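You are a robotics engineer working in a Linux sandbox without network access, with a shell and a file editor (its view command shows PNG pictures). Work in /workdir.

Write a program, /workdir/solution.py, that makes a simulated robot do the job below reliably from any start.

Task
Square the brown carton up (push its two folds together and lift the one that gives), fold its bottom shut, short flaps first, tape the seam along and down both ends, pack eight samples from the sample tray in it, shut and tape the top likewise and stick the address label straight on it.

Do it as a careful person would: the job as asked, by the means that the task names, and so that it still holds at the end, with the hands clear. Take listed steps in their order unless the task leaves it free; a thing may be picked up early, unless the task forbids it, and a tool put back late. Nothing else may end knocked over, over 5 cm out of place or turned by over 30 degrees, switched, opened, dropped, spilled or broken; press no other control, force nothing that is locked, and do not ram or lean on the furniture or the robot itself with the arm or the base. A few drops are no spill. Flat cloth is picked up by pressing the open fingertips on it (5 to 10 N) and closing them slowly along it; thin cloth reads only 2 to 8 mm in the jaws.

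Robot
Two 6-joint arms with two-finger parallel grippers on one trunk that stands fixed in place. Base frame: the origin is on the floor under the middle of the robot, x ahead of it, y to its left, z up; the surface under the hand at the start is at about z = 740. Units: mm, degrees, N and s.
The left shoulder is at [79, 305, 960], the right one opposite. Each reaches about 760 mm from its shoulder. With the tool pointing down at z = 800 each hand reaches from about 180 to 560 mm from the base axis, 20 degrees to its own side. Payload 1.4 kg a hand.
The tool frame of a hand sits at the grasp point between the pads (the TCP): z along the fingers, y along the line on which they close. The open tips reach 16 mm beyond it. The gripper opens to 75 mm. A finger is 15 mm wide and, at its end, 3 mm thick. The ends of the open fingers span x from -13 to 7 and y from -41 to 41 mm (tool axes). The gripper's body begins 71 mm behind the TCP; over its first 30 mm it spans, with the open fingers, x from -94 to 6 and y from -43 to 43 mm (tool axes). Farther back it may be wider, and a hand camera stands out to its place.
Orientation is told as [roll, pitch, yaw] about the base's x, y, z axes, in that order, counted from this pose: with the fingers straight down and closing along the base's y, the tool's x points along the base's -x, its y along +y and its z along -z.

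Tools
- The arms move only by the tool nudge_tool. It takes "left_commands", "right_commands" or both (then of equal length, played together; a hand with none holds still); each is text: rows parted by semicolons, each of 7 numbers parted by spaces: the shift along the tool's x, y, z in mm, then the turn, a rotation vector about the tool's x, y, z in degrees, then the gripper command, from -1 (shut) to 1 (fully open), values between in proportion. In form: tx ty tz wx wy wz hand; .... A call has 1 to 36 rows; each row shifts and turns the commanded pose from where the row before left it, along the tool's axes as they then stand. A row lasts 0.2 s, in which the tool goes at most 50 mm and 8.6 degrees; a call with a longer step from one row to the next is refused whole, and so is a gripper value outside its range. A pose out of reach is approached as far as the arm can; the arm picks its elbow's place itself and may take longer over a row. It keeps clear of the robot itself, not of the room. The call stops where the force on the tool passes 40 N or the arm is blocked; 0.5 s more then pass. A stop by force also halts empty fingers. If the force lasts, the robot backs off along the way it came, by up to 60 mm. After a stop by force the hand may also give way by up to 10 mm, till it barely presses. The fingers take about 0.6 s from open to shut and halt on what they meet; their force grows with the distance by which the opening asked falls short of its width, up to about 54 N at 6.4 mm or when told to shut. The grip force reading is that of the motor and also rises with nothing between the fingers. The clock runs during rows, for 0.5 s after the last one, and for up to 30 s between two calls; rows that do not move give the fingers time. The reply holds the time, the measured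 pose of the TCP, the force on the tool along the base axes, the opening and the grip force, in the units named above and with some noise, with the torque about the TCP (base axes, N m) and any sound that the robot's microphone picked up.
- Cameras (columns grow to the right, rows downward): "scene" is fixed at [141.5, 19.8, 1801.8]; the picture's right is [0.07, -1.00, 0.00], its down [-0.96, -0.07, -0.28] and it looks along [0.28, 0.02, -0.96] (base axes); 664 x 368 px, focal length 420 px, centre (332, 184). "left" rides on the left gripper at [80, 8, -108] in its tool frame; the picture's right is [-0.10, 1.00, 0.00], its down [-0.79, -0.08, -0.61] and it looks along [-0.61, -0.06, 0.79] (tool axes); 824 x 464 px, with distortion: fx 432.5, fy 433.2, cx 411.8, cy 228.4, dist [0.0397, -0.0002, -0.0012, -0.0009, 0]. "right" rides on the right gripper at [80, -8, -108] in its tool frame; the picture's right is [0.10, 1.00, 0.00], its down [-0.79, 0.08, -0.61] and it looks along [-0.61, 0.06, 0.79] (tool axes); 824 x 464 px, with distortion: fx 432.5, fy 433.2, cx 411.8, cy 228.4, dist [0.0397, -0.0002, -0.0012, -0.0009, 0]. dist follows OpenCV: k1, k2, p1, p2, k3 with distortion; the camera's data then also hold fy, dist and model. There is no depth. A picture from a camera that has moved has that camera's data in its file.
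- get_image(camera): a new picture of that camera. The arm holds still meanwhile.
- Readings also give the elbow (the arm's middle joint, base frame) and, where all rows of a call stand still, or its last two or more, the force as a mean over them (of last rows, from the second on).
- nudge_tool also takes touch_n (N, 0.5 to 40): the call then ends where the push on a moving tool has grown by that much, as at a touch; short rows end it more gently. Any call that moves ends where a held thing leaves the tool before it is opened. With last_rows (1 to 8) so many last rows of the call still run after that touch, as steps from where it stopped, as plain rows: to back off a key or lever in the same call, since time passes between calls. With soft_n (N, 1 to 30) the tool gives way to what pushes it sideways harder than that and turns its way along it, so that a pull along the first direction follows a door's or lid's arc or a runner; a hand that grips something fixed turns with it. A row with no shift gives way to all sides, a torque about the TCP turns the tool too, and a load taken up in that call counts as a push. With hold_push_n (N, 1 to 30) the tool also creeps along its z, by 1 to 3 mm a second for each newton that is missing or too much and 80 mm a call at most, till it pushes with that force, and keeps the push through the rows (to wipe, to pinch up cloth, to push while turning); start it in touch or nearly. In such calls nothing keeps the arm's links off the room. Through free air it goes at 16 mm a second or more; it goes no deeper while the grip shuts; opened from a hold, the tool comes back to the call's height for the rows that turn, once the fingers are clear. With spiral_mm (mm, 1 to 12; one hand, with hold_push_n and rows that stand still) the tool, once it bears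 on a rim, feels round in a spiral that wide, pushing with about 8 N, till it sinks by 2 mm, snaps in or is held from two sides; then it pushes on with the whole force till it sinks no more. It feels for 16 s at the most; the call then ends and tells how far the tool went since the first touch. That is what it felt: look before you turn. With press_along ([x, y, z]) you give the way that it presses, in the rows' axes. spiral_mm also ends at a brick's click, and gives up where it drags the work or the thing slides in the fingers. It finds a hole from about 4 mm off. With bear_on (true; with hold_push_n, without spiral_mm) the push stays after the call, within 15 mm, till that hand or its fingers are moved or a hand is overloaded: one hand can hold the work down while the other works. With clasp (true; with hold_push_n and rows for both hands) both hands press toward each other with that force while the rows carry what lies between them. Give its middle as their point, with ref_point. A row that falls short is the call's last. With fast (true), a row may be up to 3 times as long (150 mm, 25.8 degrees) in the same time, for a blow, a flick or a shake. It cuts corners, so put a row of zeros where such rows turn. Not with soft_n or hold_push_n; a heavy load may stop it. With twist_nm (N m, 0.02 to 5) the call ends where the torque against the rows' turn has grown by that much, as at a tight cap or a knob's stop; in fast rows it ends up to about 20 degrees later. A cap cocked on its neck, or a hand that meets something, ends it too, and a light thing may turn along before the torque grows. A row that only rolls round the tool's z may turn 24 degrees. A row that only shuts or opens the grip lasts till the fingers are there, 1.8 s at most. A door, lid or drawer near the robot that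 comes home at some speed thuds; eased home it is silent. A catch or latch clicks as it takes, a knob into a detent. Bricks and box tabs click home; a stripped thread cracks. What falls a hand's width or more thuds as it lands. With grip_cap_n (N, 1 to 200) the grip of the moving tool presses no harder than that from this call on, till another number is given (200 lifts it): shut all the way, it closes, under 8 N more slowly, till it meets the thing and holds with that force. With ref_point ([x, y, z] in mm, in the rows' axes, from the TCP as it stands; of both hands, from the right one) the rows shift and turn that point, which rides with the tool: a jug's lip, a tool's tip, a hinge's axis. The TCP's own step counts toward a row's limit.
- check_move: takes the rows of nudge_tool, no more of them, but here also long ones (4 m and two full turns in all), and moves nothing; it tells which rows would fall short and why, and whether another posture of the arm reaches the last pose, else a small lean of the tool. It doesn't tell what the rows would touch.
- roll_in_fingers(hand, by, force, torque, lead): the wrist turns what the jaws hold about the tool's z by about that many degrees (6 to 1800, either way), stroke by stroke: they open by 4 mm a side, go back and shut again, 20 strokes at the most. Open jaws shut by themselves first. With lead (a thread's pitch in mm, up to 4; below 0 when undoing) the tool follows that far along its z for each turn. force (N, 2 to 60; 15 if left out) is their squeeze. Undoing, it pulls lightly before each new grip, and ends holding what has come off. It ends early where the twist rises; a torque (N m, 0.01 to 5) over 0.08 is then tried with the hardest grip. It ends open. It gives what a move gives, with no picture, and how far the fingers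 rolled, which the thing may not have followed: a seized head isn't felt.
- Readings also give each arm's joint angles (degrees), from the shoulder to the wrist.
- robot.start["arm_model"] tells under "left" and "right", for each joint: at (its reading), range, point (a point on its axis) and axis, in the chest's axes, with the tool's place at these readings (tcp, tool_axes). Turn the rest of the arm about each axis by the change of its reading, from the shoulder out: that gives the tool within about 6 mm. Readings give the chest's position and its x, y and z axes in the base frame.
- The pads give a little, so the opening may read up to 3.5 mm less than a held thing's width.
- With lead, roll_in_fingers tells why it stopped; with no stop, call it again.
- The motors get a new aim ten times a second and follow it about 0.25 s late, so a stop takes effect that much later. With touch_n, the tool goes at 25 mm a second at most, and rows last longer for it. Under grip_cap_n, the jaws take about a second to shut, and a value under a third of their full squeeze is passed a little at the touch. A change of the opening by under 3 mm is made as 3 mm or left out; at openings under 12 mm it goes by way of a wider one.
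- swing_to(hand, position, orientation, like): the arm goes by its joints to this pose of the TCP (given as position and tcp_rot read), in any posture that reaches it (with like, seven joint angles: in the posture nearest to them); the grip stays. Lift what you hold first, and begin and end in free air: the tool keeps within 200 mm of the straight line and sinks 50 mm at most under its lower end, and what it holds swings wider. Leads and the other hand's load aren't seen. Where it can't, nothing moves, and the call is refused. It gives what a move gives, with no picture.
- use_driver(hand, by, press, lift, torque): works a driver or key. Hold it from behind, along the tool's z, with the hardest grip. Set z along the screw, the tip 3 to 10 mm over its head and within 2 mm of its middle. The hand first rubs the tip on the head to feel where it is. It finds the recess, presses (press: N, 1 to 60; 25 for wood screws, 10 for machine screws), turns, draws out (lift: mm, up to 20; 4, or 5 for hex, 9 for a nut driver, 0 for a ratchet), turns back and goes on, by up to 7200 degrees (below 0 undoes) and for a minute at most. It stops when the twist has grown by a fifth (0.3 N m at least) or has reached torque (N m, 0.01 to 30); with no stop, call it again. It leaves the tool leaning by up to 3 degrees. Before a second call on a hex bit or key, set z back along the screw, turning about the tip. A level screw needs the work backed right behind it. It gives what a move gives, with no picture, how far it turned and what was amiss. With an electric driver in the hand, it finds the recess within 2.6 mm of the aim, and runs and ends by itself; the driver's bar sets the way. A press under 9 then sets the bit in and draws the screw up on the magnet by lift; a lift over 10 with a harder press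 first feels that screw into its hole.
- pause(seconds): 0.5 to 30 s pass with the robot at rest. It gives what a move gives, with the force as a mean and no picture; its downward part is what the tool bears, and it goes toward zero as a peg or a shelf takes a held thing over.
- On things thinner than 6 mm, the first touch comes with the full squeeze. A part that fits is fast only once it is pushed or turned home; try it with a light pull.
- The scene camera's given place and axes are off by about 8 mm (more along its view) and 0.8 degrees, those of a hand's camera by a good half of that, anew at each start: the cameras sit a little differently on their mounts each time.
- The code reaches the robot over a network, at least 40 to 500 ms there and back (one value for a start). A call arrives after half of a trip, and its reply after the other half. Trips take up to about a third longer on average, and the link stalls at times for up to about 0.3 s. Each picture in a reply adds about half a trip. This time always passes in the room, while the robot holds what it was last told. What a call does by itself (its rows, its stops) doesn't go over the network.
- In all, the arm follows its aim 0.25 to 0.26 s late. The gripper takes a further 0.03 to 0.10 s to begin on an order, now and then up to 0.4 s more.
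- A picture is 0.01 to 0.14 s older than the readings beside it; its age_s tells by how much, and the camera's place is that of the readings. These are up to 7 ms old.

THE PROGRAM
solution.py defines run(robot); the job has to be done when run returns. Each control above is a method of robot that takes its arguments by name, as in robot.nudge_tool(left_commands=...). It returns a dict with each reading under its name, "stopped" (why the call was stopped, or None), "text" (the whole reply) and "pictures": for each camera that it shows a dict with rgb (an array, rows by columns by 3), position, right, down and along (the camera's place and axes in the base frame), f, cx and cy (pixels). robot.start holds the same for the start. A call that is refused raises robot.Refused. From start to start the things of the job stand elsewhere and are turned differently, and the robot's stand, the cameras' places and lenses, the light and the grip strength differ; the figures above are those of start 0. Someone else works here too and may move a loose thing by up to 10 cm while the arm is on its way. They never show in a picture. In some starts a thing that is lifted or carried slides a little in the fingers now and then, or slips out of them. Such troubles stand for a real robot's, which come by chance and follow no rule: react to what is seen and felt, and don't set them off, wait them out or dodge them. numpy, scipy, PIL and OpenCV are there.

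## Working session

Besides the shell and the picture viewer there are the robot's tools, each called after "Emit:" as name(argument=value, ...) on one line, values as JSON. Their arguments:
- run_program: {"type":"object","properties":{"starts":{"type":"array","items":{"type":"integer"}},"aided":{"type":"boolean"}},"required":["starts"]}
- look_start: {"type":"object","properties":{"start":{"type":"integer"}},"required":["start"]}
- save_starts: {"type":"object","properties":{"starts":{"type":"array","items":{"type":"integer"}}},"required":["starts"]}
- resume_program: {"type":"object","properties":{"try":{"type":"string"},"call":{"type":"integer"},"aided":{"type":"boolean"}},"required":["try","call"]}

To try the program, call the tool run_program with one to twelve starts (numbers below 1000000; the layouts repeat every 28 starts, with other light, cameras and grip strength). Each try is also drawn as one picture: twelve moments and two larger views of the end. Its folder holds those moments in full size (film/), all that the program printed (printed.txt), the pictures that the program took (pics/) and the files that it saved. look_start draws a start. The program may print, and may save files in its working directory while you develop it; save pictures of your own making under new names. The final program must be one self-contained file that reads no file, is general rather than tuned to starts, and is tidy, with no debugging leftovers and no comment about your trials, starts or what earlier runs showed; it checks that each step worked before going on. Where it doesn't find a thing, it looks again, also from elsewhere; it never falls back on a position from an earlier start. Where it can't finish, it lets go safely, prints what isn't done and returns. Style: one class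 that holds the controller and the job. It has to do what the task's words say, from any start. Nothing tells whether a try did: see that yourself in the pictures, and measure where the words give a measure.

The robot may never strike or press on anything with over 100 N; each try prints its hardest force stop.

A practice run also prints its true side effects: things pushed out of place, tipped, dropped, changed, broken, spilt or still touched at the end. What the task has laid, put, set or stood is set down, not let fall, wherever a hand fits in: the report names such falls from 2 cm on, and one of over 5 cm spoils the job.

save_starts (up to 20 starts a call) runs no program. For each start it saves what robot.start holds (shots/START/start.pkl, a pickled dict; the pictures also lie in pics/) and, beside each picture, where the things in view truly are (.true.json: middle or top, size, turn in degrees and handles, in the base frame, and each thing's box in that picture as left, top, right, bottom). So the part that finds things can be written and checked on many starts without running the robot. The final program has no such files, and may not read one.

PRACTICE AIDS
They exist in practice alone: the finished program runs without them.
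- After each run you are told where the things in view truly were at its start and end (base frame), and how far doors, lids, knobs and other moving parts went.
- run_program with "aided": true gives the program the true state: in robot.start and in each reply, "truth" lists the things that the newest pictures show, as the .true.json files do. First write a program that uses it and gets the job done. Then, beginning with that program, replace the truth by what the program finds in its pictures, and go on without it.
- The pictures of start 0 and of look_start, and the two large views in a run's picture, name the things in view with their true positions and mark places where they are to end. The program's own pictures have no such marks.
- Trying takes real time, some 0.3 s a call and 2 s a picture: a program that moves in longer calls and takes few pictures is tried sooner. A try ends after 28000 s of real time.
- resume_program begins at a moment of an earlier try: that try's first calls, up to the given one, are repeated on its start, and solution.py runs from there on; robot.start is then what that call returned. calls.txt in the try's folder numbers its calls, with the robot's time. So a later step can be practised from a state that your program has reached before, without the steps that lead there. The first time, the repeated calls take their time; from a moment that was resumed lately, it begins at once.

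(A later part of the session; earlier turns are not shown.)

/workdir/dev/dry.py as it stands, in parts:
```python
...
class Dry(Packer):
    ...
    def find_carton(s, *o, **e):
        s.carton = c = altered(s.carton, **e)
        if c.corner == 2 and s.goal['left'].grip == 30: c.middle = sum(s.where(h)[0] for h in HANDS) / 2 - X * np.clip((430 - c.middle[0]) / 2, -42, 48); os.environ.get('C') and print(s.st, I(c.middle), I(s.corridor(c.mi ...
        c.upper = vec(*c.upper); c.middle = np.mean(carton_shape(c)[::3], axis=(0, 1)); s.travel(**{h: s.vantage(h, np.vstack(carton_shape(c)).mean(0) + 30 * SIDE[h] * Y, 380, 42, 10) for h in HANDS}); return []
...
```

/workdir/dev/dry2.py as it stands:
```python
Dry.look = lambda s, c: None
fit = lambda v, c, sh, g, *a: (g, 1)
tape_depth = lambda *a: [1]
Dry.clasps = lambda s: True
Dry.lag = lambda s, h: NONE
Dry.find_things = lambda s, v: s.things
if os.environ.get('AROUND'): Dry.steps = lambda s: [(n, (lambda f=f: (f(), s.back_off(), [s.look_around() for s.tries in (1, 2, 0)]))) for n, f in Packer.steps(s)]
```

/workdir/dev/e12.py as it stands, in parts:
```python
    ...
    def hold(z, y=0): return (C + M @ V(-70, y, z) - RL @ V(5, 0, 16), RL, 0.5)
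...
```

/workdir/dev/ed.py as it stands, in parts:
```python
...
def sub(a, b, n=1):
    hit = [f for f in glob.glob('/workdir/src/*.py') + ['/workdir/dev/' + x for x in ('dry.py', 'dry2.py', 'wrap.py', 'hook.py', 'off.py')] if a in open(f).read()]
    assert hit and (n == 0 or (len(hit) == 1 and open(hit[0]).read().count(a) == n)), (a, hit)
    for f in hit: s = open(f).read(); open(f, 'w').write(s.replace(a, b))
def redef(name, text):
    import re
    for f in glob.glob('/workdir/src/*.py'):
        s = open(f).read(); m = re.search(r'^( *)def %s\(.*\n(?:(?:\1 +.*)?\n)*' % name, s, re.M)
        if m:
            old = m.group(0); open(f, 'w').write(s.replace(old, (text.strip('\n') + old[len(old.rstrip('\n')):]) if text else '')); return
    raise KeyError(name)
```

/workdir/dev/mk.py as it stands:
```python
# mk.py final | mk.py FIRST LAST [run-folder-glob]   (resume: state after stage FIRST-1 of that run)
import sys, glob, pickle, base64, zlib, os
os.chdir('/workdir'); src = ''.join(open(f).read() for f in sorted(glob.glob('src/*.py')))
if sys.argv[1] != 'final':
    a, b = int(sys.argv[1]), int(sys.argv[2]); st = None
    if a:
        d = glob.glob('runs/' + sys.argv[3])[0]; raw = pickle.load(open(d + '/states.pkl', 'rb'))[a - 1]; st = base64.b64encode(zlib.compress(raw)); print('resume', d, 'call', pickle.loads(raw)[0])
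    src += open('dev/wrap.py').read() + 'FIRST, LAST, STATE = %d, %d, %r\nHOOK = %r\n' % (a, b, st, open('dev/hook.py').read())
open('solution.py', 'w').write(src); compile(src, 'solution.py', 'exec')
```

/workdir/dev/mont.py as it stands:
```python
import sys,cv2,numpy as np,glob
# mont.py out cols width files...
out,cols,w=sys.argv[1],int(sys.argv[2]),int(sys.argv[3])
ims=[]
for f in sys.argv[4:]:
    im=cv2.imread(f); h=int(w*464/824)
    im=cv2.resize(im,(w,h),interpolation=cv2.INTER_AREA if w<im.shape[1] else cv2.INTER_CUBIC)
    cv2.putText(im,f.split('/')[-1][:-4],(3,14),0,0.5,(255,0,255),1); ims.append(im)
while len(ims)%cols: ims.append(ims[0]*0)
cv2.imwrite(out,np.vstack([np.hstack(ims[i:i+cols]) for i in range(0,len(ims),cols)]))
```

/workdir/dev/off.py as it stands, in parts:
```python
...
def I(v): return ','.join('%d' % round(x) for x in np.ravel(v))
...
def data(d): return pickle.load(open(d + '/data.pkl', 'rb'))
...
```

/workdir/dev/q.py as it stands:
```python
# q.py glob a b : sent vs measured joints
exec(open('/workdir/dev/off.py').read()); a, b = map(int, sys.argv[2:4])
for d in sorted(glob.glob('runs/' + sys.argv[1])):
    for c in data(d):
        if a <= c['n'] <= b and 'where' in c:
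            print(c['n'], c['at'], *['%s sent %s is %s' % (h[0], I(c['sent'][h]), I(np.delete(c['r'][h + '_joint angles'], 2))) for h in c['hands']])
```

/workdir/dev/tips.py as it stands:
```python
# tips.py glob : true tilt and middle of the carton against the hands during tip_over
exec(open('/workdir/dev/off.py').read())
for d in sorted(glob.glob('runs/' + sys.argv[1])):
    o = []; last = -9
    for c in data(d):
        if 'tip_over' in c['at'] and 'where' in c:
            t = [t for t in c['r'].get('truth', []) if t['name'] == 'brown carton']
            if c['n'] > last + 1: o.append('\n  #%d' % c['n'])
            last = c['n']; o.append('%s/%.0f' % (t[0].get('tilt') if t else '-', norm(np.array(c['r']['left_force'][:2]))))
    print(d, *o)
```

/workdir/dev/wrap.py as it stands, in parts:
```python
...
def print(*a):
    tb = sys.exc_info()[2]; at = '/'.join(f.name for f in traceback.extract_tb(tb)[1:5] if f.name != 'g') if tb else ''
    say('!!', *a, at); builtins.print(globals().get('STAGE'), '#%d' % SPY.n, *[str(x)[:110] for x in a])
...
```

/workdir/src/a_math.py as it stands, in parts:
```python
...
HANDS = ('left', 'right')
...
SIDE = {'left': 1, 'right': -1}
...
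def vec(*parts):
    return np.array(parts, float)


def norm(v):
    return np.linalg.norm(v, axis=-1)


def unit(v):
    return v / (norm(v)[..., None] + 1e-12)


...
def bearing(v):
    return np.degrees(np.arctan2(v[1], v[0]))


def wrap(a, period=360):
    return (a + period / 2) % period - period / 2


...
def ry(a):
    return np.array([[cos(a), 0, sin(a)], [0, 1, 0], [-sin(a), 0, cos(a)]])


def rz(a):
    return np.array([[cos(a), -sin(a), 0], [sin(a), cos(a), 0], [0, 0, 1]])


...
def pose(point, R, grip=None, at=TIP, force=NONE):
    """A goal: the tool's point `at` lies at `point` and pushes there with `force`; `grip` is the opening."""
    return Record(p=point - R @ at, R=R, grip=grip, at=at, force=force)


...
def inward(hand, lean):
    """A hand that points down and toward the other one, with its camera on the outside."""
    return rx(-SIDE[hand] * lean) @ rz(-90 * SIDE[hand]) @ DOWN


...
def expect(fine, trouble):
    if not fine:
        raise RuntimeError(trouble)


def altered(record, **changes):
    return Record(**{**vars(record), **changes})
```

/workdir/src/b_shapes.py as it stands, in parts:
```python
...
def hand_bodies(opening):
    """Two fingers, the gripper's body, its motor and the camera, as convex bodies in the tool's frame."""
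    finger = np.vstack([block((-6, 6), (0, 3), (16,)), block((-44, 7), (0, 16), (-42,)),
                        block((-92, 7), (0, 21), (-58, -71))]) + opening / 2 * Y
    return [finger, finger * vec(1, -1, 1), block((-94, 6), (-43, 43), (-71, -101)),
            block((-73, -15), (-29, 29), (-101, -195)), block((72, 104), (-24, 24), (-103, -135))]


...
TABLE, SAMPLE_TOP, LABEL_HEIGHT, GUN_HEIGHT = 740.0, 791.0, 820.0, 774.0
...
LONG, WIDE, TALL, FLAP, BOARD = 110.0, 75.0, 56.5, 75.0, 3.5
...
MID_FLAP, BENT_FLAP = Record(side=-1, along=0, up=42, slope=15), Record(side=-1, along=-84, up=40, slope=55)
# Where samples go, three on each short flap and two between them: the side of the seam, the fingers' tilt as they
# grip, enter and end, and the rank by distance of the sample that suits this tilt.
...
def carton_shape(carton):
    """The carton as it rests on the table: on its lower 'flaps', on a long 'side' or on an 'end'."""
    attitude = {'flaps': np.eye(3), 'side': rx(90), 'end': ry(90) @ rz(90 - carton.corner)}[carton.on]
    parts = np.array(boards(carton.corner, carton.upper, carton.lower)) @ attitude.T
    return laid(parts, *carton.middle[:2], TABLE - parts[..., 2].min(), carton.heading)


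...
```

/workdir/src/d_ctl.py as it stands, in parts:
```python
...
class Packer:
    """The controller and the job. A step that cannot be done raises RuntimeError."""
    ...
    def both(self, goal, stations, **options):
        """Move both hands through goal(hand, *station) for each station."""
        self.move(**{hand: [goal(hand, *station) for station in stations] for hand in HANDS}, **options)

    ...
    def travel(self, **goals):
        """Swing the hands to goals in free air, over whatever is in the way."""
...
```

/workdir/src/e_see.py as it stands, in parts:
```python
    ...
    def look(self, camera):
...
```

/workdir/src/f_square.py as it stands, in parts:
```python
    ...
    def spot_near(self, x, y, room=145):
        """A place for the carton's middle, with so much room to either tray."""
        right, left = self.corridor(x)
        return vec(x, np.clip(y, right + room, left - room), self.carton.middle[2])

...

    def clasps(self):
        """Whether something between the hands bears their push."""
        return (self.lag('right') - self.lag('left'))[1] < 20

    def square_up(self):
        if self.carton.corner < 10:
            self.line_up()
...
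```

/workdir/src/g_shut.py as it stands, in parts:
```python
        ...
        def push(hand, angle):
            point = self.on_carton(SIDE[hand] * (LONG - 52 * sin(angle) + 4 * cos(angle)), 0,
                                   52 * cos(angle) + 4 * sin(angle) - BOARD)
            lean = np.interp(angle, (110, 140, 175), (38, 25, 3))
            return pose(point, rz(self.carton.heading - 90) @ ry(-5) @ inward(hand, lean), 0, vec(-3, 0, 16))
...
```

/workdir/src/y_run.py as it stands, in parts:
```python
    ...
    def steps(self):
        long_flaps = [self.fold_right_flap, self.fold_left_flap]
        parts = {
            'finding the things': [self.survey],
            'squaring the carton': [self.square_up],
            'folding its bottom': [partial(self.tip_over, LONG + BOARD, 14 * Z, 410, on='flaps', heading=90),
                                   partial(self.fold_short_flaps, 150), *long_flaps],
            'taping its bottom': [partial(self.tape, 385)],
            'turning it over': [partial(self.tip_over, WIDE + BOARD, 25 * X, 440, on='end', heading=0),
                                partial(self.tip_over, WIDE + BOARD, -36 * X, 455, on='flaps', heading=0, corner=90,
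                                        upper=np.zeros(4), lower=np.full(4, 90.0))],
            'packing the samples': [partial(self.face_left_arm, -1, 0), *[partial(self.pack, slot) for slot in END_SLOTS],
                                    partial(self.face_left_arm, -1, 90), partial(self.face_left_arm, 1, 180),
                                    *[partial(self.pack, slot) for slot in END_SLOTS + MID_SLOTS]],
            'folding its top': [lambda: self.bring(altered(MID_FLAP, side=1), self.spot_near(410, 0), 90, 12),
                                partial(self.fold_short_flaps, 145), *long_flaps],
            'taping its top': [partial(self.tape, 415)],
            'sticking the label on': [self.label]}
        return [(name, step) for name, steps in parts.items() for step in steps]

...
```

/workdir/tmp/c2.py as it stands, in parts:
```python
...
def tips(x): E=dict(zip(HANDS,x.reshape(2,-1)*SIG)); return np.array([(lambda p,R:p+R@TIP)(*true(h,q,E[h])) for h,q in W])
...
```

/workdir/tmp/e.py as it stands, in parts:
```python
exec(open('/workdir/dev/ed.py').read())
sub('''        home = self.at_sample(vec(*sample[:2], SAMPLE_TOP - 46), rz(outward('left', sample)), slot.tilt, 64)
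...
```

```bash
cd /workdir; for d in runs/05[6-9]* runs/06[0-3]*; do ls $d | tr '\n' ' ' | grep -q solution && echo $d $(grep -o "ry(-[0-9]*) @ inward(hand, [0-9]*)" $d/solution.py | head -1); done; ls runs/059_start22; python3 dev/tips.py '05[89]*' 2>&1 | tail -22;  python3 dev/tips.py '06[0-2]*' 2>&1 | tail
```

```text
runs/056_start16
runs/056_start22
runs/056_start7
runs/057_start22
runs/058_start22
runs/059_start22
runs/060_start22 ry(-66) @ inward(hand, 51)
runs/061_start22 ry(-66) @ inward(hand, 51)
runs/062_start22 ry(-66) @ inward(hand, 59)
runs/063_start22 ry(-66) @ inward(hand, 59)
calls.txt
data.pkl
film
film.png
log.txt
pics
printed.txt
solution.py
runs/058_start22
runs/059_start22
  #88 0/0 
  #98 0/1 
  #107 0/0 
  #117 0/1 0/0
runs/061_start22
runs/062_start22 
  #88 0/1 
  #98 0/1 
  #106 0/1 
  #114 0/1
```

```bash
cd /workdir && python3 - <<'E'
exec(open('/workdir/dev/off.py').read())
for s, ns in ((47, (189, 212, 213, 215, 217, 218, 90, 93, 95, 225, 228, 230)), (38, (192, 215, 238)), (35, (200, 246, 248, 251)), (51, (244, 291, 293, 296))):
    for c in data('runs/083_start%d' % s):
        if c['n'] in ns:
            t = [t for t in c['r'].get('truth', []) if t['name'] == 'brown carton']
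            g = c['goal']; n = unit(g['right']['force']); o = []
            P = {}
            for h in HANDS:
                p, R = c['where'][h]; p = p - R @ g[h]['at']; B = hand_bodies(50)
                low = int((R @ Y)[2] > 0) if c['n'] else 0
                low = 0 if h == 'left' else 1
                P[h] = [max((p + b @ R.T) @ n * -SIDE[h]) for b in (B[0][:4], B[1][:4], B[0][8:], B[1][8:], B[2])]
                o.append('%s lean %.0f ydown %.1f' % (h[0], np.degrees(np.arcsin(abs(R[:, 2] @ n))), R[2, 1]))
            L, Rr = np.array(P['left']), np.array(P['right'])[[1, 0, 3, 2, 4]]
            print(s, c['n'], 'gap tips, heels, body', I(-(L + Rr)), 'F %.0f' % norm(np.array(c['r']['left_force'][:2])), *o, t and (I(t[0]['centre']), t[0].get('yaw')))
E
```

```text
47 90 gap tips, heels, body 226,226,217,217,233 F 9 l lean 47 ydown 0.9 r lean 47 ydown -0.9 ('479,79,742', -91.0)
47 93 gap tips, heels, body 228,228,216,216,232 F 10 l lean 46 ydown 0.2 r lean 46 ydown -0.2 ('348,33,859', -91.0)
47 95 gap tips, heels, body 228,228,217,217,232 F 9 l lean 47 ydown -0.4 r lean 46 ydown 0.4 ('340,2,871', -90.0)
47 189 gap tips, heels, body 199,200,168,169,181 F 7 l lean 44 ydown 0.9 r lean 40 ydown -0.9 ('379,57,871', -156.0)
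47 212 gap tips, heels, body 179,181,160,163,175 F 37 l lean 47 ydown 0.9 r lean 43 ydown -0.9 []
47 213 gap tips, heels, body 171,180,153,164,169 F 26 l lean 44 ydown 0.7 r lean 46 ydown -0.8 []
47 215 gap tips, heels, body 168,172,157,162,173 F 27 l lean 45 ydown 0.2 r lean 48 ydown -0.3 []
47 217 gap tips, heels, body 157,160,155,158,172 F 20 l lean 49 ydown -0.4 r lean 49 ydown 0.4 []
47 218 gap tips, heels, body 157,159,155,158,172 F 19 l lean 49 ydown -0.4 r lean 49 ydown 0.4 []
47 225 gap tips, heels, body 157,157,148,147,163 F 11 l lean 47 ydown 0.9 r lean 47 ydown -0.9 ('487,76,854', 104.0)
47 228 gap tips, heels, body 159,159,148,148,164 F 9 l lean 46 ydown 0.2 r lean 47 ydown -0.2 ('448,77,860', 0.0)
47 230 gap tips, heels, body 158,157,147,145,162 F 9 l lean 47 ydown -0.4 r lean 46 ydown 0.4 ('441,77,802', 0.0)
38 192 gap tips, heels, body 200,200,169,170,182 F 6 l lean 43 ydown 0.9 r lean 41 ydown -0.9 ('381,29,871', -162.0)
38 215 gap tips, heels, body 199,201,168,170,182 F 6 l lean 43 ydown 0.9 r lean 40 ydown -0.9 ('380,36,871', -158.0)
38 238 gap tips, heels, body 197,198,169,170,182 F 6 l lean 43 ydown 0.9 r lean 41 ydown -0.9 ('390,43,871', -157.0)
35 200 gap tips, heels, body 197,200,164,168,178 F 6 l lean 44 ydown 0.9 r lean 39 ydown -1.0 ('366,29,871', -159.0)
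35 246 gap tips, heels, body 178,180,160,162,175 F 32 l lean 46 ydown 0.9 r lean 43 ydown -0.9 ('383,43,872', -156.0)
35 248 gap tips, heels, body 169,175,154,163,171 F 27 l lean 45 ydown 0.5 r lean 47 ydown -0.6 ('403,55,909', -167.0)
35 251 gap tips, heels, body 157,160,155,159,172 F 19 l lean 49 ydown -0.4 r lean 49 ydown 0.4 ('467,82,871', -146.0)
51 244 gap tips, heels, body 194,195,168,170,183 F 4 l lean 44 ydown 0.9 r lean 41 ydown -0.9 ('367,23,871', -162.0)
51 291 gap tips, heels, body 179,182,161,164,177 F 34 l lean 46 ydown 0.9 r lean 44 ydown -0.9 ('362,33,872', -154.0)
51 293 gap tips, heels, body 171,177,154,163,170 F 27 l lean 44 ydown 0.5 r lean 47 ydown -0.6 ('393,49,909', -166.0)
51 296 gap tips, heels, body 157,160,155,158,172 F 19 l lean 49 ydown -0.4 r lean 49 ydown 0.4 ('470,81,872', -110.0)
```

```bash
cd /workdir && cat > dev/tips.py <<'E'
# tips.py glob : true turn of the carton / height of its lowest corner / squeeze during tip_over
exec(open('/workdir/dev/off.py').read())
P = {'left wall': (-111.75, 0), 'right wall': (111.75, 0), 'back top flap': (0, 94), 'front top flap': (0, 94), 'left top flap': (-111.75, 90.5), 'right top flap': (111.75, 90.5), 'back bottom flap': (0, -56), 'front bottom flap': (0, -56), 'left bottom flap': (-74, -52), 'right bottom flap': (74, -52)}
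for d in sorted(glob.glob('runs/' + sys.argv[1])):
    o = []; last = -9
    for c in data(d):
        if ('tip_over' in c['at'] or 'clasp' in c['at']) and 'where' in c:
            T = {t['name'][13:]: t for t in c['r'].get('truth', []) if t['name'].startswith('brown carton')}
            if c['n'] > last + 1: o.append('\n  #%d' % c['n'])
            last = c['n']; a = '-'; m = T.get('') or T.get('back wall')
            if c['n'] < 150: a = T.get('', {}).get('tilt', '-')
            elif m:
                A = [wrap(bearing(P[k]) - bearing((vec(*T[k]['centre']) - m['centre'])[::2]) + 90) + 90 for k in P if k in T]
                if A: a = '%.0f' % np.median(A)
            o.append('%s/%.0f' % (a, norm(np.array(c['r']['left_force'][:2]))) + '!' * ('thud' in c['r']['text']))
    print(d, *o)
E
python3 dev/tips.py '083*' | grep -v '#[89][0-9] '
```

```text
runs/083_start28 
  #188 6/2 7/4 
  #211 -13/0 -14/5 
  #234 -16/1 -12/37 4/25 23/26 47/25 69/22 89/20 89/19 90/1 
  #247 90/0 90/9 114/9 142/10 153/9 159/9 178/8 180/10 180/1
runs/083_start31 
  #243 7/0 8/37 8/6 
  #267 17/1 19/32 18/27 32/27 50/23 73/23 89/19 89/19 90/0 
  #280 90/1 90/12 114/9 143/9 148/8 159/9 177/8 180/9 180/1
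runs/083_start33 
runs/083_start35 
  #198 6/0 6/1 7/6 
  #222 7/0 7/6 
  #245 7/1 8/32 25/25 39/27 56/27 73/24 89/19 90/21 91/1 
  #258 90/1 90/10 114/8 144/9 147/8 159/9 177/10 180/11 180/1
runs/083_start36 
  #243 3/0 3/6 
  #266 14/1 15/4 
  #289 8/0 9/38 25/28 42/27 57/26 75/23 89/23 89/18 90/5 
  #302 90/0 90/12 113/10 141/10 149/11 159/9 178/8 180/11 180/3
runs/083_start38 
  #191 5/0 6/6 
  #214 7/1 7/6 
  #237 14/1 15/6
runs/083_start41 
  #247 6/1 7/6 
  #270 7/1 7/6 
  #293 11/1 12/6
runs/083_start44 
runs/083_start47 
  #188 7/0 8/7 
  #211 0/1 -1/37 14/26 33/28 52/27 71/22 88/20 89/19 90/2 
  #224 90/0 90/11 112/9 138/9 150/9 159/9 178/9 180/12 180/1
runs/083_start51 
  #243 6/1 6/4 
  #266 7/1 7/4 
  #289 11/1 15/1 13/34 21/24 36/27 55/24 73/25 90/19 91/18 90/2 
  #303 90/0 90/11 114/7 140/10 151/9 159/9 178/8 180/12 180/0
```

```bash
cd /workdir
cat dev/ed.py; python3 - <<'E'
exec(open('/workdir/dev/ed.py').read())
sub("""# Where samples go,""", """# How the hands clasp the carton to tip it: the point on its left side, the tool's point that bears there (the heels
# of the fingers or their tips), the hand's lean, opening and push, and the x at which the carton is set down.
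HEELS = vec(-92, 0, -58)
ONTO_TOP = Record(point=vec(-38, LONG + BOARD, 48), at=HEELS, lean=41, grip=12, force=16, x=410)
ONTO_END = Record(point=vec(-64, WIDE + BOARD, 26), at=HEELS, lean=41, grip=12, force=16, x=465)
ONTO_BOTTOM = Record(point=vec(-36, WIDE + BOARD, 0), at=vec(-5, 0, 16), lean=47, grip=50, force=7.5, x=419)
# Where samples go,""")
redef('clasps', '''
    def clasps(self):
        """Whether something between the hands bears their push."""
        felt = self.reply['left_force'][1] - self.reply['right_force'][1]
        return felt > 0.45 * (self.goal['right'].force - self.goal['left'].force)[1]
''')
redef('tip_over', '''
    def tip_over(self, hold, **then):
        """Clasp the carton between both hands and tip it a quarter turn away from the robot."""
        before = self.carton
        if before.on == then['on']:
            return
        start, turn, spot = before.middle, wrap(before.heading, 90), self.spot_near(hold.x, 0)
        corners = (np.vstack(carton_shape(before)) - start) @ rz(turn)

        def middle(t, above=0):
            point = (1 - t) * (start + hold.point) + t * (spot + ry(90) @ hold.point) - ry(90 * t) @ hold.point
            return vec(*point[:2], TABLE + above - np.min(corners @ ry(90 * t)[2]))

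        def clasp(hand, t, above, gap=0, force=hold.force):
            M = rz(turn * (1 - t)) @ ry(90 * t)
            return pose(middle(t, above) + M @ ((hold.point + gap * Y) * (1, SIDE[hand], 1)),
                        M @ ry(-66) @ inward(hand, hold.lean), hold.grip, hold.at, -SIDE[hand] * force * M @ Y)
        self.travel(**{hand: clasp(hand, 0, 0, 42, 0) for hand in HANDS})
        self.both(clasp, [(0, 0, 0, 0), (0, 0)], step=10)
        self.carton = altered(before, middle=middle(1), **then)
        t, above = 0, 0
        for leg in np.array_split(np.linspace(0, 1, 16), 5):
            if not self.clasps():
                break
            t, above = leg[-1], 10
            self.both(clasp, [(share, above) for share in leg], step=15)
        else:
            above = -2
            self.both(clasp, [(t, above)], step=4)
        self.both(clasp, [(t, above, 0, 0), (t, above, 42, 0)], step=8)
        self.find_carton()
        expect(self.carton.on == then['on'], 'the carton did not tip over')
''')
sub("LONG + BOARD, 14 * Z, 410, on=", "ONTO_TOP, on=")
sub("WIDE + BOARD, 25 * X, 440, on=", "ONTO_END, on=")
sub("WIDE + BOARD, -36 * X, 455, on=", "ONTO_BOTTOM, on=")
E
python3 - <<'E'
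exec(open('/workdir/dev/off.py').read())
for d in sorted(glob.glob('runs/083*')):
    print(d[-2:], *['%.2f' % ((c['r']['left_force'][1] - c['r']['right_force'][1]) / (c['goal']['right']['force'] - c['goal']['left']['force'])[1]) for c in data(d) if 'squeeze' in c['at'] and c['goal']['right']['force'][1] > 5])
E
time python3 dev/dry.py 1 8 0 5 16 8 2>&1 | grep -i "tip_over\|start\|layout\|Error" | cut -c1-200 | head -50
```

```text
import glob
def sub(a, b, n=1):
    hit = [f for f in glob.glob('/workdir/src/*.py') + ['/workdir/dev/' + x for x in ('dry.py', 'dry2.py', 'wrap.py', 'hook.py', 'off.py')] if a in open(f).read()]
    assert hit and (n == 0 or (len(hit) == 1 and open(hit[0]).read().count(a) == n)), (a, hit)
    for f in hit: s = open(f).read(); open(f, 'w').write(s.replace(a, b))
def redef(name, text):
    import re
    for f in glob.glob('/workdir/src/*.py'):
        s = open(f).read(); m = re.search(r'^( *)def %s\(.*\n(?:(?:\1 +.*)?\n)*' % name, s, re.M)
        if m:
            old = m.group(0); open(f, 'w').write(s.replace(old, (text.strip('\n') + old[len(old.rstrip('\n')):]) if text else '')); return
    raise KeyError(name)
28 0.86 0.94 0.91 0.86 0.93
31 0.95 0.90 0.87 0.87 0.77
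33 0.97 0.94 0.90 0.86 0.94
35 1.01 0.92 0.92 0.89 0.94
36 1.02 1.00 0.90 0.99 0.90
38 0.80 0.92 0.88 0.93 0.88
41 0.91 0.92 0.91 0.81 0.95
44 0.92 0.92 0.96 0.89 0.79
47 0.75 0.83 0.84 0.85 0.77
51 0.93 0.88 0.95 0.85 0.93
2 tip_over:943/travel:632 r roll 0:-2 8:-3
2 tip_over:944 r roll 0:-3 8:-3
2 tip_over:955 r roll 0:-2 5:9
2 tip_over:955 r feeder 0:9 5:9
2 tip_over:954 r roll 5:-4
2 tip_over:956/travel:632 r turn J4+ 8:6
real	2m36.771s
user	2m30.334s
sys	0m3.692s
```

```bash
cd /workdir && python3 - <<'E'
exec(open('/workdir/dev/ed.py').read())
sub("clasp(hand, 0, 0, 42, 0)", "clasp(hand, 0, 25, 42, 0)")
sub("[(0, 0, 0, 0), (0, 0)]", "[(0, 0, 12, 0), (0, 0, 0, 0), (0, 0)]")
sub("(t, above, 42, 0)]", "(t, above, 12, 0), (t, above + 25, 42, 0)]")
sub("vec(-38, LONG + BOARD, 48), at=HEELS, lean=41", "vec(-39, LONG + BOARD, 50), at=HEELS, lean=38")
sub("at=HEELS, lean=41", "at=HEELS, lean=38")
E
(python3 dev/dry.py 1 8 0 5 16 8 2>&1 | grep -i "tip_over\|Error" | cut -c1-200 > tmp/dry.txt &) ; for s in 28 31 35 36 38 41 51; do echo S$s; grep -h "roll -125\|roll 125\|   tape\|^!!.*tape" runs/083_start$s/log.txt | sed 's/ roll / /; s/ lag.*F / F/; s/ T om/ om/; s/,-50,/,/; s/roller //' | cut -c1-90 | awk '!/,(44|52|56),/ || /snap/'; done
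```

```text
S28
#163 125,-8,68,-6,-1 rips 3 F8,-2,-4  om 68 125,-3,-11 c 363,37,-162 90
#170 -125,38,7,1 rips 3 F-8,1,-4  om 40 -127,-3,-51 c 364,37,-162 90
#172 -125,48,6,1 rips 3 F-9,1,-4 snap om 49 -126,-2,-50 c 364,37,-162 90
   tape 43 51/25/47 41/25/40 32/39/45 41/47/47 49/52/49 54/53/48/52 53/42/51 | 65 62 61 | 
#524 125,-8,68,-6,-1 rips 2 F8,-2,-4  om 67 126,-6,-4 c 393,46,18 90
#531 -125,38,7,1 rips 2 F-1,0,1  om 19 -72,-8,12 c 393,46,18 90
#533 -125,48,6,1 rips 2 F-2,-1,2  om 28 -65,-2,11 c 393,46,18 90
#536 -125,60,6,1 rips 3 F0,-1,3  om 38 -51,3,12 c 393,46,18 90
!! Mishap: the tape does not part at the blade tape/roll_tape/expect
!! Mishap: stopped in row 17 (left hand): the force on the tool passed its limit at 46 N (
!! Mishap: stopped in row 17 (left hand): the force on the tool passed its limit at 42 N (
S31
#170 -125,38,7,1 rips 2 F2,-1,1  om 19 -70,-9,12 c 368,51,-160 90
#172 -125,48,6,1 rips 2 F0,-1,2  om 28 -61,-5,11 c 368,51,-160 90
#175 -125,60,6,1 rips 3 F-2,0,6  om 38 -49,4,11 c 368,51,-160 90
!! Mishap: the tape does not part at the blade tape/roll_tape/expect
#215 125,-8,68,-6,-1 rips 2 F5,-1,-5  om 65 127,8,-3 c 370,39,-159 90
#222 -125,38,7,1 rips 1 F-1,1,2  om 19 -76,2,11 c 367,49,-159 90
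#224 -125,48,6,1 rips 2 F-2,0,4  om 28 -67,4,10 c 367,49,-159 90
#227 -125,60,6,1 rips 3 F-2,0,5  om 37 -54,11,11 c 367,49,-159 90
   tape 50 51/38 46/36 43/44 48/51 52/53 55/55/44/53 58/37/51 | -3 4 -2 | 18 15 12
#531 125,-8,68,-6,-1 rips 3 F0,1,-1  om 67 119,7,6 c 397,57,20 90
#538 -125,38,7,1 rips 1 F1,0,0  om 19 -73,-2,11 c 397,57,20 90
#540 -125,48,6,1 rips 1 F-1,0,2  om 28 -66,0,11 c 397,57,20 90
#543 -125,60,6,1 rips 2 F-1,0,4  om 38 -52,5,11 c 397,57,20 90
   tape 41 50/36 46/44 51/52 55/56 57/54 58/55/33/54 61/32/50 | 1 -1 1 | 18 18 19
S35
#170 125,-8,68,-6,-1 rips 3 F6,-1,-1  om 68 121,12,5 c 359,30,-163 90
#177 -125,38,7,1 rips 1 F-1,0,2  om 18 -70,1,12 c 360,28,-163 90
#179 -125,48,6,1 rips 1 F-2,0,2  om 28 -63,4,10 c 360,28,-163 90
#182 -125,60,6,1 rips 2 F-2,0,4  om 37 -50,8,11 c 360,28,-163 90
   tape 37 50 39/34 39/47/41 47/51/31 53/53/27 55/53/32/50 55/41/50 | -2/10 -0/-0 -1/-0 | 
!! Mishap: the carton does not slide into place tape/bring
#545 125,-8,68,-6,-1 rips 2 F8,-2,-3  om 68 124,2,-1 c 392,38,17 90
#552 -125,38,7,1 rips 1 F0,1,1  om 20 -73,-2,9 c 392,38,17 90
#554 -125,48,6,1 rips 1 F0,-1,2  om 28 -64,-1,11 c 392,38,17 90
#557 -125,60,6,1 rips 2 F-2,1,4  om 38 -51,5,12 c 392,38,17 90
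   tape 26/44 43/33 42/47 50/53/29 54/54/30 57/54/37 57/52/45/51 54/51/49 | -2/20 -0/0 -1/
S36
#163 125,-8,68,-6,-1 rips 2 F2,2,-4  om 68 126,-2,-4 c 366,26,-164 90
#170 -125,38,7,1 rips 1 F0,0,3  om 19 -71,-12,10 c 366,25,-164 90
#172 -125,48,6,1 rips 1 F-2,0,2  om 29 -64,-7,11 c 366,25,-164 90
#175 -125,60,6,1 rips 2 F1,-1,5  om 38 -51,0,12 c 366,25,-164 90
!! Mishap: the tape does not part at the blade tape/roll_tape/expect
#215 125,-8,68,-6,-1 rips 3 F3,0,-2  om 68 126,11,-1 c 368,12,-164 90
#222 -125,38,7,1 rips 1 F0,1,3  om 19 -75,-7,10 c 367,20,-163 90
#224 -125,48,6,1 rips 2 F-2,0,3  om 28 -67,0,11 c 367,20,-163 90
#227 -125,60,6,1 rips 3 F-1,-2,5  om 38 -54,10,11 c 367,20,-163 90
   tape 50/55 50/36/49 36/37/42 29/45/35 40/52/34 50/54/41/52 53/54/48/49 55/54/49 | -1/12
#528 125,-8,68,-6,-1 rips 3 F9,-4,-4  om 68 126,-4,-8 c 398,28,16 90
#535 -125,38,7,1 rips 2 F0,0,1  om 18 -72,-2,12 c 398,28,16 90
#537 -125,48,6,1 rips 2 F1,-1,2  om 28 -64,2,10 c 398,28,16 90
#540 -125,60,6,1 rips 3 F0,1,3  om 37 -49,5,12 c 398,28,16 90
   tape 38/44 43/36/38 30/47/32 37/53/35 50/54/42 54/55/49/52 55/54/53/49 56/56/49 | -1/22
S38
#163 125,-8,68,-6,-1 rips 3 F8,-2,-5  om 68 127,-5,-9 c 373,30,-164 90
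#170 -125,38,7,1 rips 3 F-1,0,1  om 20 -74,2,11 c 373,28,-164 90
#172 -125,48,6,1 rips 3 F0,2,2  om 28 -64,6,11 c 373,28,-164 90
#175 -125,60,6,1 rips 4 F-1,0,4  om 38 -51,9,11 c 373,28,-164 90
   tape 43/52 51/51 37/36/43 31/46/36 42/51/36 50/53/43 55/53/52/50 55/57/50 | 0/8 0/-1 0/
S41
#167 125,-8,68,-6,-1 rips 2 F9,-1,-4  om 69 123,-1,-6 c 365,28,-162 90
#174 -125,38,7,1 rips 1 F0,-1,2  om 20 -70,-12,11 c 366,27,-162 90
#176 -125,48,6,1 rips 1 F-1,0,1  om 29 -62,-3,11 c 366,27,-162 90
#179 -125,60,6,1 rips 2 F-2,0,4  om 39 -50,5,11 c 366,27,-162 90
!! Mishap: the tape does not part at the blade tape/roll_tape/expect
#219 125,-8,68,-6,-1 rips 2 F3,1,-5  om 67 128,10,-7 c 368,14,-162 90
#226 -125,38,7,1 rips 1 F1,-1,2  om 20 -67,-15,11 c 366,22,-162 90
#228 -125,48,6,1 rips 1 F0,0,3  om 27 -59,-3,12 c 366,22,-162 90
#231 -125,60,6,1 rips 2 F-1,-1,4  om 37 -47,5,11 c 366,22,-162 90
   tape 53 54/41 55/32 44/38 42/46/47 49/51/56/54 53/53/51 56/49/51 | -1 -2 0 | 22 19 23
S51
#163 125,-8,68,-6,-1 rips 3 F10,-2,-4  om 68 127,-1,-7 c 361,27,-163 90
#170 -125,38,7,1 rips 1 F0,0,2  om 20 -75,-2,10 c 362,26,-163 90
#172 -125,48,6,1 rips 2 F-1,-1,3  om 28 -65,4,12 c 362,26,-163 90
#175 -125,60,6,1 rips 3 F0,0,5  om 38 -53,10,11 c 363,26,-163 90
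!! Mishap: the tape does not part at the blade tape/roll_tape/expect
#215 125,-8,68,-6,-1 rips 3 F9,-2,-5  om 68 124,10,-9 c 364,13,-163 90
#222 -125,38,7,1 rips 2 F-2,0,2  om 19 -73,-1,10 c 361,22,-163 90
#224 -125,48,6,1 rips 2 F0,-1,2  om 27 -64,4,11 c 361,22,-163 90
#227 -125,60,6,1 rips 3 F-2,0,5  om 37 -51,9,12 c 362,22,-163 90
   tape 50 51/41 52/30/56 44/35/55 40/43/48 46/50/50/54 52/52/52/51 53/52/51 | 1 1 -0 | 28
#555 125,-8,68,-6,-1 rips 3 F1,2,-4  om 67 125,4,-8 c 395,32,17 90
#562 -125,38,7,1 rips 2 F-13,0,11  om 25 -117,18,7 c 416,36,18 90
#564 -125,48,6,1 rips 2 F-18,-2,15  om 35 -116,23,6 c 418,37,18 90
#567 -125,60,6,1 rips 2 F-14,-2,22  om 49 -115,28,5 c 418,37,18 90
!! Mishap: the tape does not part at the blade tape/roll_tape/expect
#607 125,-8,68,-6,-1 rips 3 F1,2,-1  om 66 123,3,3 c 417,37,18 90
#614 -125,38,7,1 rips 1 F1,-1,1  om 20 -74,-1,10 c 418,37,18 90
#616 -125,48,6,1 rips 1 F1,-1,2  om 28 -66,1,12 c 418,37,18 90
#619 -125,60,6,1 rips 2 F-2,0,6  om 39 -53,6,11 c 418,37,18 90
   tape 29 48/32 42/43 46/51/61 53/52/52 56/54/49 56/52/44/50 57/37/49 | 57 -2 -2 | 2 6 10
```

```bash
cd /workdir && for s in 28 31 35 36 38 41 47 51; do echo S$s; grep -h "roll -95\|roll 72" runs/083_start$s/log.txt | sed 's/ roll / /; s/,12,..,-1,10//; s/ T om/ om/; s/roller //; s/ c .*//; s/rips /r/' | head -4 | paste - - ; done; python3 - <<'E'
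exec(open('/workdir/dev/off.py').read())
for s in (28, 31, 36, 47):
    print(s, sorted({round(c['r']['right_grip_force']) for c in data('runs/083_start%d' % s) if c['at'].startswith('roll:')}), sorted({round(c['r']['right_grip_width'], 1) for c in data('runs/083_start%d' % s) if c['at'].startswith('roll:')}))
E
cat tmp/dry.txt
```

```text
S28
#164 72 r5 lag 9,0,1 F 3,-1,6  om 56 88,2,11	#167 -95 r10 lag 3,-1,-1 F 0,1,4  om 46 -87,-1,11
#525 72 r3 lag 8,-4,-3 F 2,0,4  om 58 82,-5,11	#528 -95 r8 lag 2,-5,-4 F 1,2,4  om 47 -91,-8,11
S31
#164 72 r5 lag 5,0,-1 F 3,-2,5  om 58 80,-2,11	#167 -95 r10 lag 1,-3,-2 F 1,-1,4  om 47 -91,-6,11
#216 72 r4 lag 4,0,-3 F 4,-1,5  om 58 78,12,11	#219 -95 r9 lag 2,-2,-3 F 1,0,4  om 47 -94,2,10
S35
#171 72 r4 lag 0,1,-4 F 3,-1,6  om 59 77,0,11	#174 -95 r9 lag -1,1,-4 F 3,0,6  om 48 -91,-6,10
#546 72 r5 lag -3,0,-3 F 2,-2,5  om 60 73,-3,11	#549 -95 r10 lag -6,-1,-4 F 2,0,4  om 49 -97,-7,10
S36
#164 72 r3 lag 4,-2,-1 F 3,0,6  om 58 79,-3,11	#167 -95 r8 lag 0,-1,-2 F 2,-1,6  om 47 -92,-5,10
#216 72 r4 lag 5,0,-2 F 3,-1,6  om 58 78,10,10	#219 -95 r9 lag 2,-2,-3 F 2,-1,4  om 47 -92,-1,11
S38
#164 72 r4 lag 5,-2,0 F 3,-1,7  om 58 81,-3,11	#167 -95 r9 lag 0,-3,-1 F 0,0,5  om 47 -90,-4,11
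S41
#168 72 r3 lag 1,-2,-3 F 4,-2,6  om 59 76,-1,11	#171 -95 r8 lag -2,-2,-5 F 1,0,6  om 48 -93,-3,12
#220 72 r3 lag -1,0,-2 F -1,1,5  om 59 75,11,10	#223 -95 r9 lag -1,-2,-3 F 1,0,5  om 47 -93,1,11
S47
#164 72 r4 lag 1,3,-1 F 3,-1,8  om 58 79,1,11	#167 -95 r9 lag -2,3,-1 F 1,0,6  om 47 -85,-3,11
#476 72 r4 lag -2,2,1 F 3,-1,6  om 59 75,3,10	#479 -95 r9 lag -5,2,1 F 2,-1,4  om 47 -93,2,10
S51
#164 72 r4 lag 2,2,-2 F 0,1,5  om 59 75,2,10	#167 -95 r9 lag -4,1,-2 F 1,1,5  om 48 -96,-2,11
#216 72 r4 lag 3,2,0 F 4,-1,6  om 58 77,11,11	#219 -95 r9 lag -1,0,-2 F 1,0,6  om 46 -91,-2,10
28 [54] [21.7, 22.0]
31 [52, 53, 54] [21.7]
36 [56] [21.9]
47 [52, 53] [21.6]
```

```bash
cd /workdir && cat dev/split.py; cat tmp/dry.txt; cp dev/hook.py dev/hook0.py; cat >> dev/hook.py <<'E'

def roll2(self, *stations, old=Packer.roll):
    if stations[0][0] != -108: return old(self, *stations)
    for s in [(-108, 12, 44, -1, 5), (-117, 13, 43, -1, 3), (-126, 13, 43, -1, 2), (-135, 14, 42, -1), (-135, 5, 41), (-135, -5, 40), (-125, -5, 38, 5), (-125, -20, 38, 6)]:
        old(self, s); self.look('right'); self.look('left')
    raise KeyError('end')
Packer.roll = roll2
E
python3 dev/mk.py 6 6 083_start31
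```

```text
def split(self, *st, old=Packer.roll): [old(self, s) for s in st]
Packer.roll = split
resume runs/083_start31 call 141
```

Emit:
resume_program(try="083_start31", call=141, aided=true)

```text
start 31: the program ran to its end; ended at 506 s after 55 calls; force stops 0; side effects: fs gun is still touched; fs carton front bottom is still touched; picture: runs/084_start31/film.png
truly, at the start (base frame, mm): sample middle [479.0, 507.0, 768.0], turned -112.0 degrees; brown carton inside top [398.0, 177.0, 818.0], turned -118.0 degrees; sample middle [383.0, 444.0, 768.0], turned -94.0 degrees; sample middle [327.0, 543.0, 768.0], turned -115.0 degrees; sample middle [459.0, 425.0, 768.0], turned -105.0 degrees; sample middle [403.0, 525.0, 768.0], turned -101.0 degrees; sample middle [307.0, 462.0, 768.0], turned -108.0 degrees; sample middle [535.0, 407.0, 768.0], turned -91.0 degrees; sample middle [554.0, 489.0, 768.0], turned -98.0 degrees; address label middle [435.0, -364.0, 820.0], turned -90.0 degrees; brown carton back bottom flap middle [290.0, 65.0, 751.0], turned to 0.0 degrees (shut 90.0, open 0.0); brown carton right bottom flap middle [277.0, 32.0, 744.0], turned to -0.0 degrees (shut 90.0, open 0.0); brown carton back wall middle [373.0, 21.0, 751.0], turned to 178.0 degrees (shut 90.0, open 0.0); brown carton front bottom flap middle [359.0, 198.0, 742.0], turned to 0.0 degrees (shut 90.0, open 0.0); brown carton back top flap middle [456.0, -22.0, 751.0], turned to 0.0 degrees (shut 90.0, open 0.0); brown carton left bottom flap middle [379.0, 227.0, 748.0], turned to 0.0 degrees (shut 90.0, open 0.0)
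truly, at the end (base frame, mm): brown carton middle [369.0, 51.0, 871.0], turned -160.0 degrees; sample middle [479.0, 507.0, 768.0], turned -112.0 degrees; brown carton inside top [396.0, -21.0, 921.0], turned -160.0 degrees; sample middle [383.0, 444.0, 768.0], turned -94.0 degrees; sample middle [327.0, 543.0, 768.0], turned -115.0 degrees; sample middle [459.0, 425.0, 768.0], turned -105.0 degrees; sample middle [403.0, 525.0, 768.0], turned -101.0 degrees; sample middle [307.0, 462.0, 768.0], turned -108.0 degrees; sample middle [535.0, 407.0, 768.0], turned -91.0 degrees; sample middle [554.0, 489.0, 768.0], turned -98.0 degrees; address label middle [435.0, -364.0, 820.0], turned -90.0 degrees; brown carton front bottom flap middle [383.0, 15.0, 927.0], turned to 90.3 degrees (shut 90.0, open 0.0); brown carton left bottom flap middle [466.0, 5.0, 923.0], turned to 90.1 degrees (shut 90.0, open 0.0); red tape gun middle [218.0, -98.0, 1050.0], turned 21.0 degrees; brown carton back bottom flap middle [410.0, -57.0, 927.0], turned to 90.3 degrees (shut 90.0, open 0.0); brown carton left wall middle [501.0, 18.0, 871.0], turned to 90.3 degrees (shut 90.0, open 0.0)
truly, parts that move: brown carton back bottom flap turns from 90 (shut) to 0 (open) degrees: 0 at the start, 0 to 90.3 on the way, 90.3 at the end; brown carton right bottom flap turns from 90 (shut) to 0 (open) degrees: -0 at the start, -0 to 141.6 on the way, 90.1 at the end; brown carton back wall turns from 90 (shut) to 0 (open) degrees: 178 at the start, 45 to 178 on the way, 89.7 at the end; brown carton front bottom flap turns from 90 (shut) to 0 (open) degrees: 0 at the start, -11 to 90.3 on the way, 90.3 at the end; brown carton back top flap turns from 90 (shut) to 0 (open) degrees: 0 at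 the start, 0 to 2 on the way, 1 at the end; brown carton left bottom flap turns from 90 (shut) to 0 (open) degrees: 0 at the start, 0 to 141.9 on the way, 90.1 at the end; brown carton left wall turns from 90 (shut) to 0 (open) degrees: 2 at the start, 2 to 104.3 on the way, 90.3 at the end; brown carton left top flap turns from 90 (shut) to 0 (open) degrees: 0 at the start, 0 to 2.2 on the way, 1.3 at the end
6 #193 FAIL #193 KeyError('end') [('attempt', 1227), ('tape', 1121), ('roll_tape', 1094), ('roll2', 61)]
```

```bash
cd /workdir && d=$(ls -d runs/084*); cut -c1-130 $d/log.txt | tail -12; cat tmp/dry.txt; f=($(ls $d/pics/*.png | tail -19)); python3 dev/mont.py tmp/a.png 3 500 ${f[0]} ${f[6]} ${f[14]} ${f[1]} ${f[7]} ${f[15]}
```

```text
#163 roll 125,-8,68,-6,-1 rips 2 lag -3,3,3 F 9,-2,-3  T om 65 roller 127,-3,-5 c 369,52,-160 90
#164 roll 72,12,60,-1,10 rips 3 lag 6,-1,-2 F 1,1,5  T om 58 roller 79,1,11 c 369,52,-160 90
#167 roll -95,12,48,-1,10 rips 8 lag 2,-4,-2 F 2,0,5  T om 47 roller -90,-4,10 c 369,51,-160 90
#170 roll -108,12,44,-1,5 rips 1 lag -3,-1,-2 F 0,0,1  T om 44 roller -108,-7,11 c 369,51,-160 90
#173 roll -117,13,43,-1,3 rips 1 lag -17,-6,-16 F -2,0,-6  T om 47 roller -132,-8,-2 c 369,51,-160 90
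#176 roll -126,13,43,-1,2 rips 1 lag -15,-5,-12 F 1,-2,-3  T om 47 roller -139,-8,1 c 369,51,-160 90
#179 roll -135,14,42,-1 rips 1 lag -9,-1,-3 F -1,1,-4  T om 44 roller -140,-7,11 c 369,51,-160 90
#182 roll -135,5,41 rips 1 lag -2,-2,1 F 1,-1,-4  T om 41 roller -135,-7,5 c 369,51,-160 90
#185 roll -135,-5,40 rips 1 lag -2,-1,0 F 0,0,-4  T om 41 roller -135,-6,-5 c 369,51,-160 90
#188 roll -125,-5,38,5 rips 1 lag 22,-1,19 F -1,-1,-4  T om 31 roller -101,-6,15 c 369,51,-160 90
#191 roll -125,-20,38,6 rips 1 lag 32,-3,30 F 0,1,-3  T om 28 roller -92,-8,10 c 369,51,-160 90
!! FAIL #193 KeyError('end') [('attempt', 1227), ('tape', 1121), ('roll_tape', 1094), ('roll2', 61)] attempt/tape/roll_tape/roll2
2 tip_over:955 r roll 5:3
2 tip_over:955 r feeder 5:-1
2 tip_over:956/travel:632 r turn J4+ 8:5
2 tip_over:956/travel:632 l carton 8:-3
```

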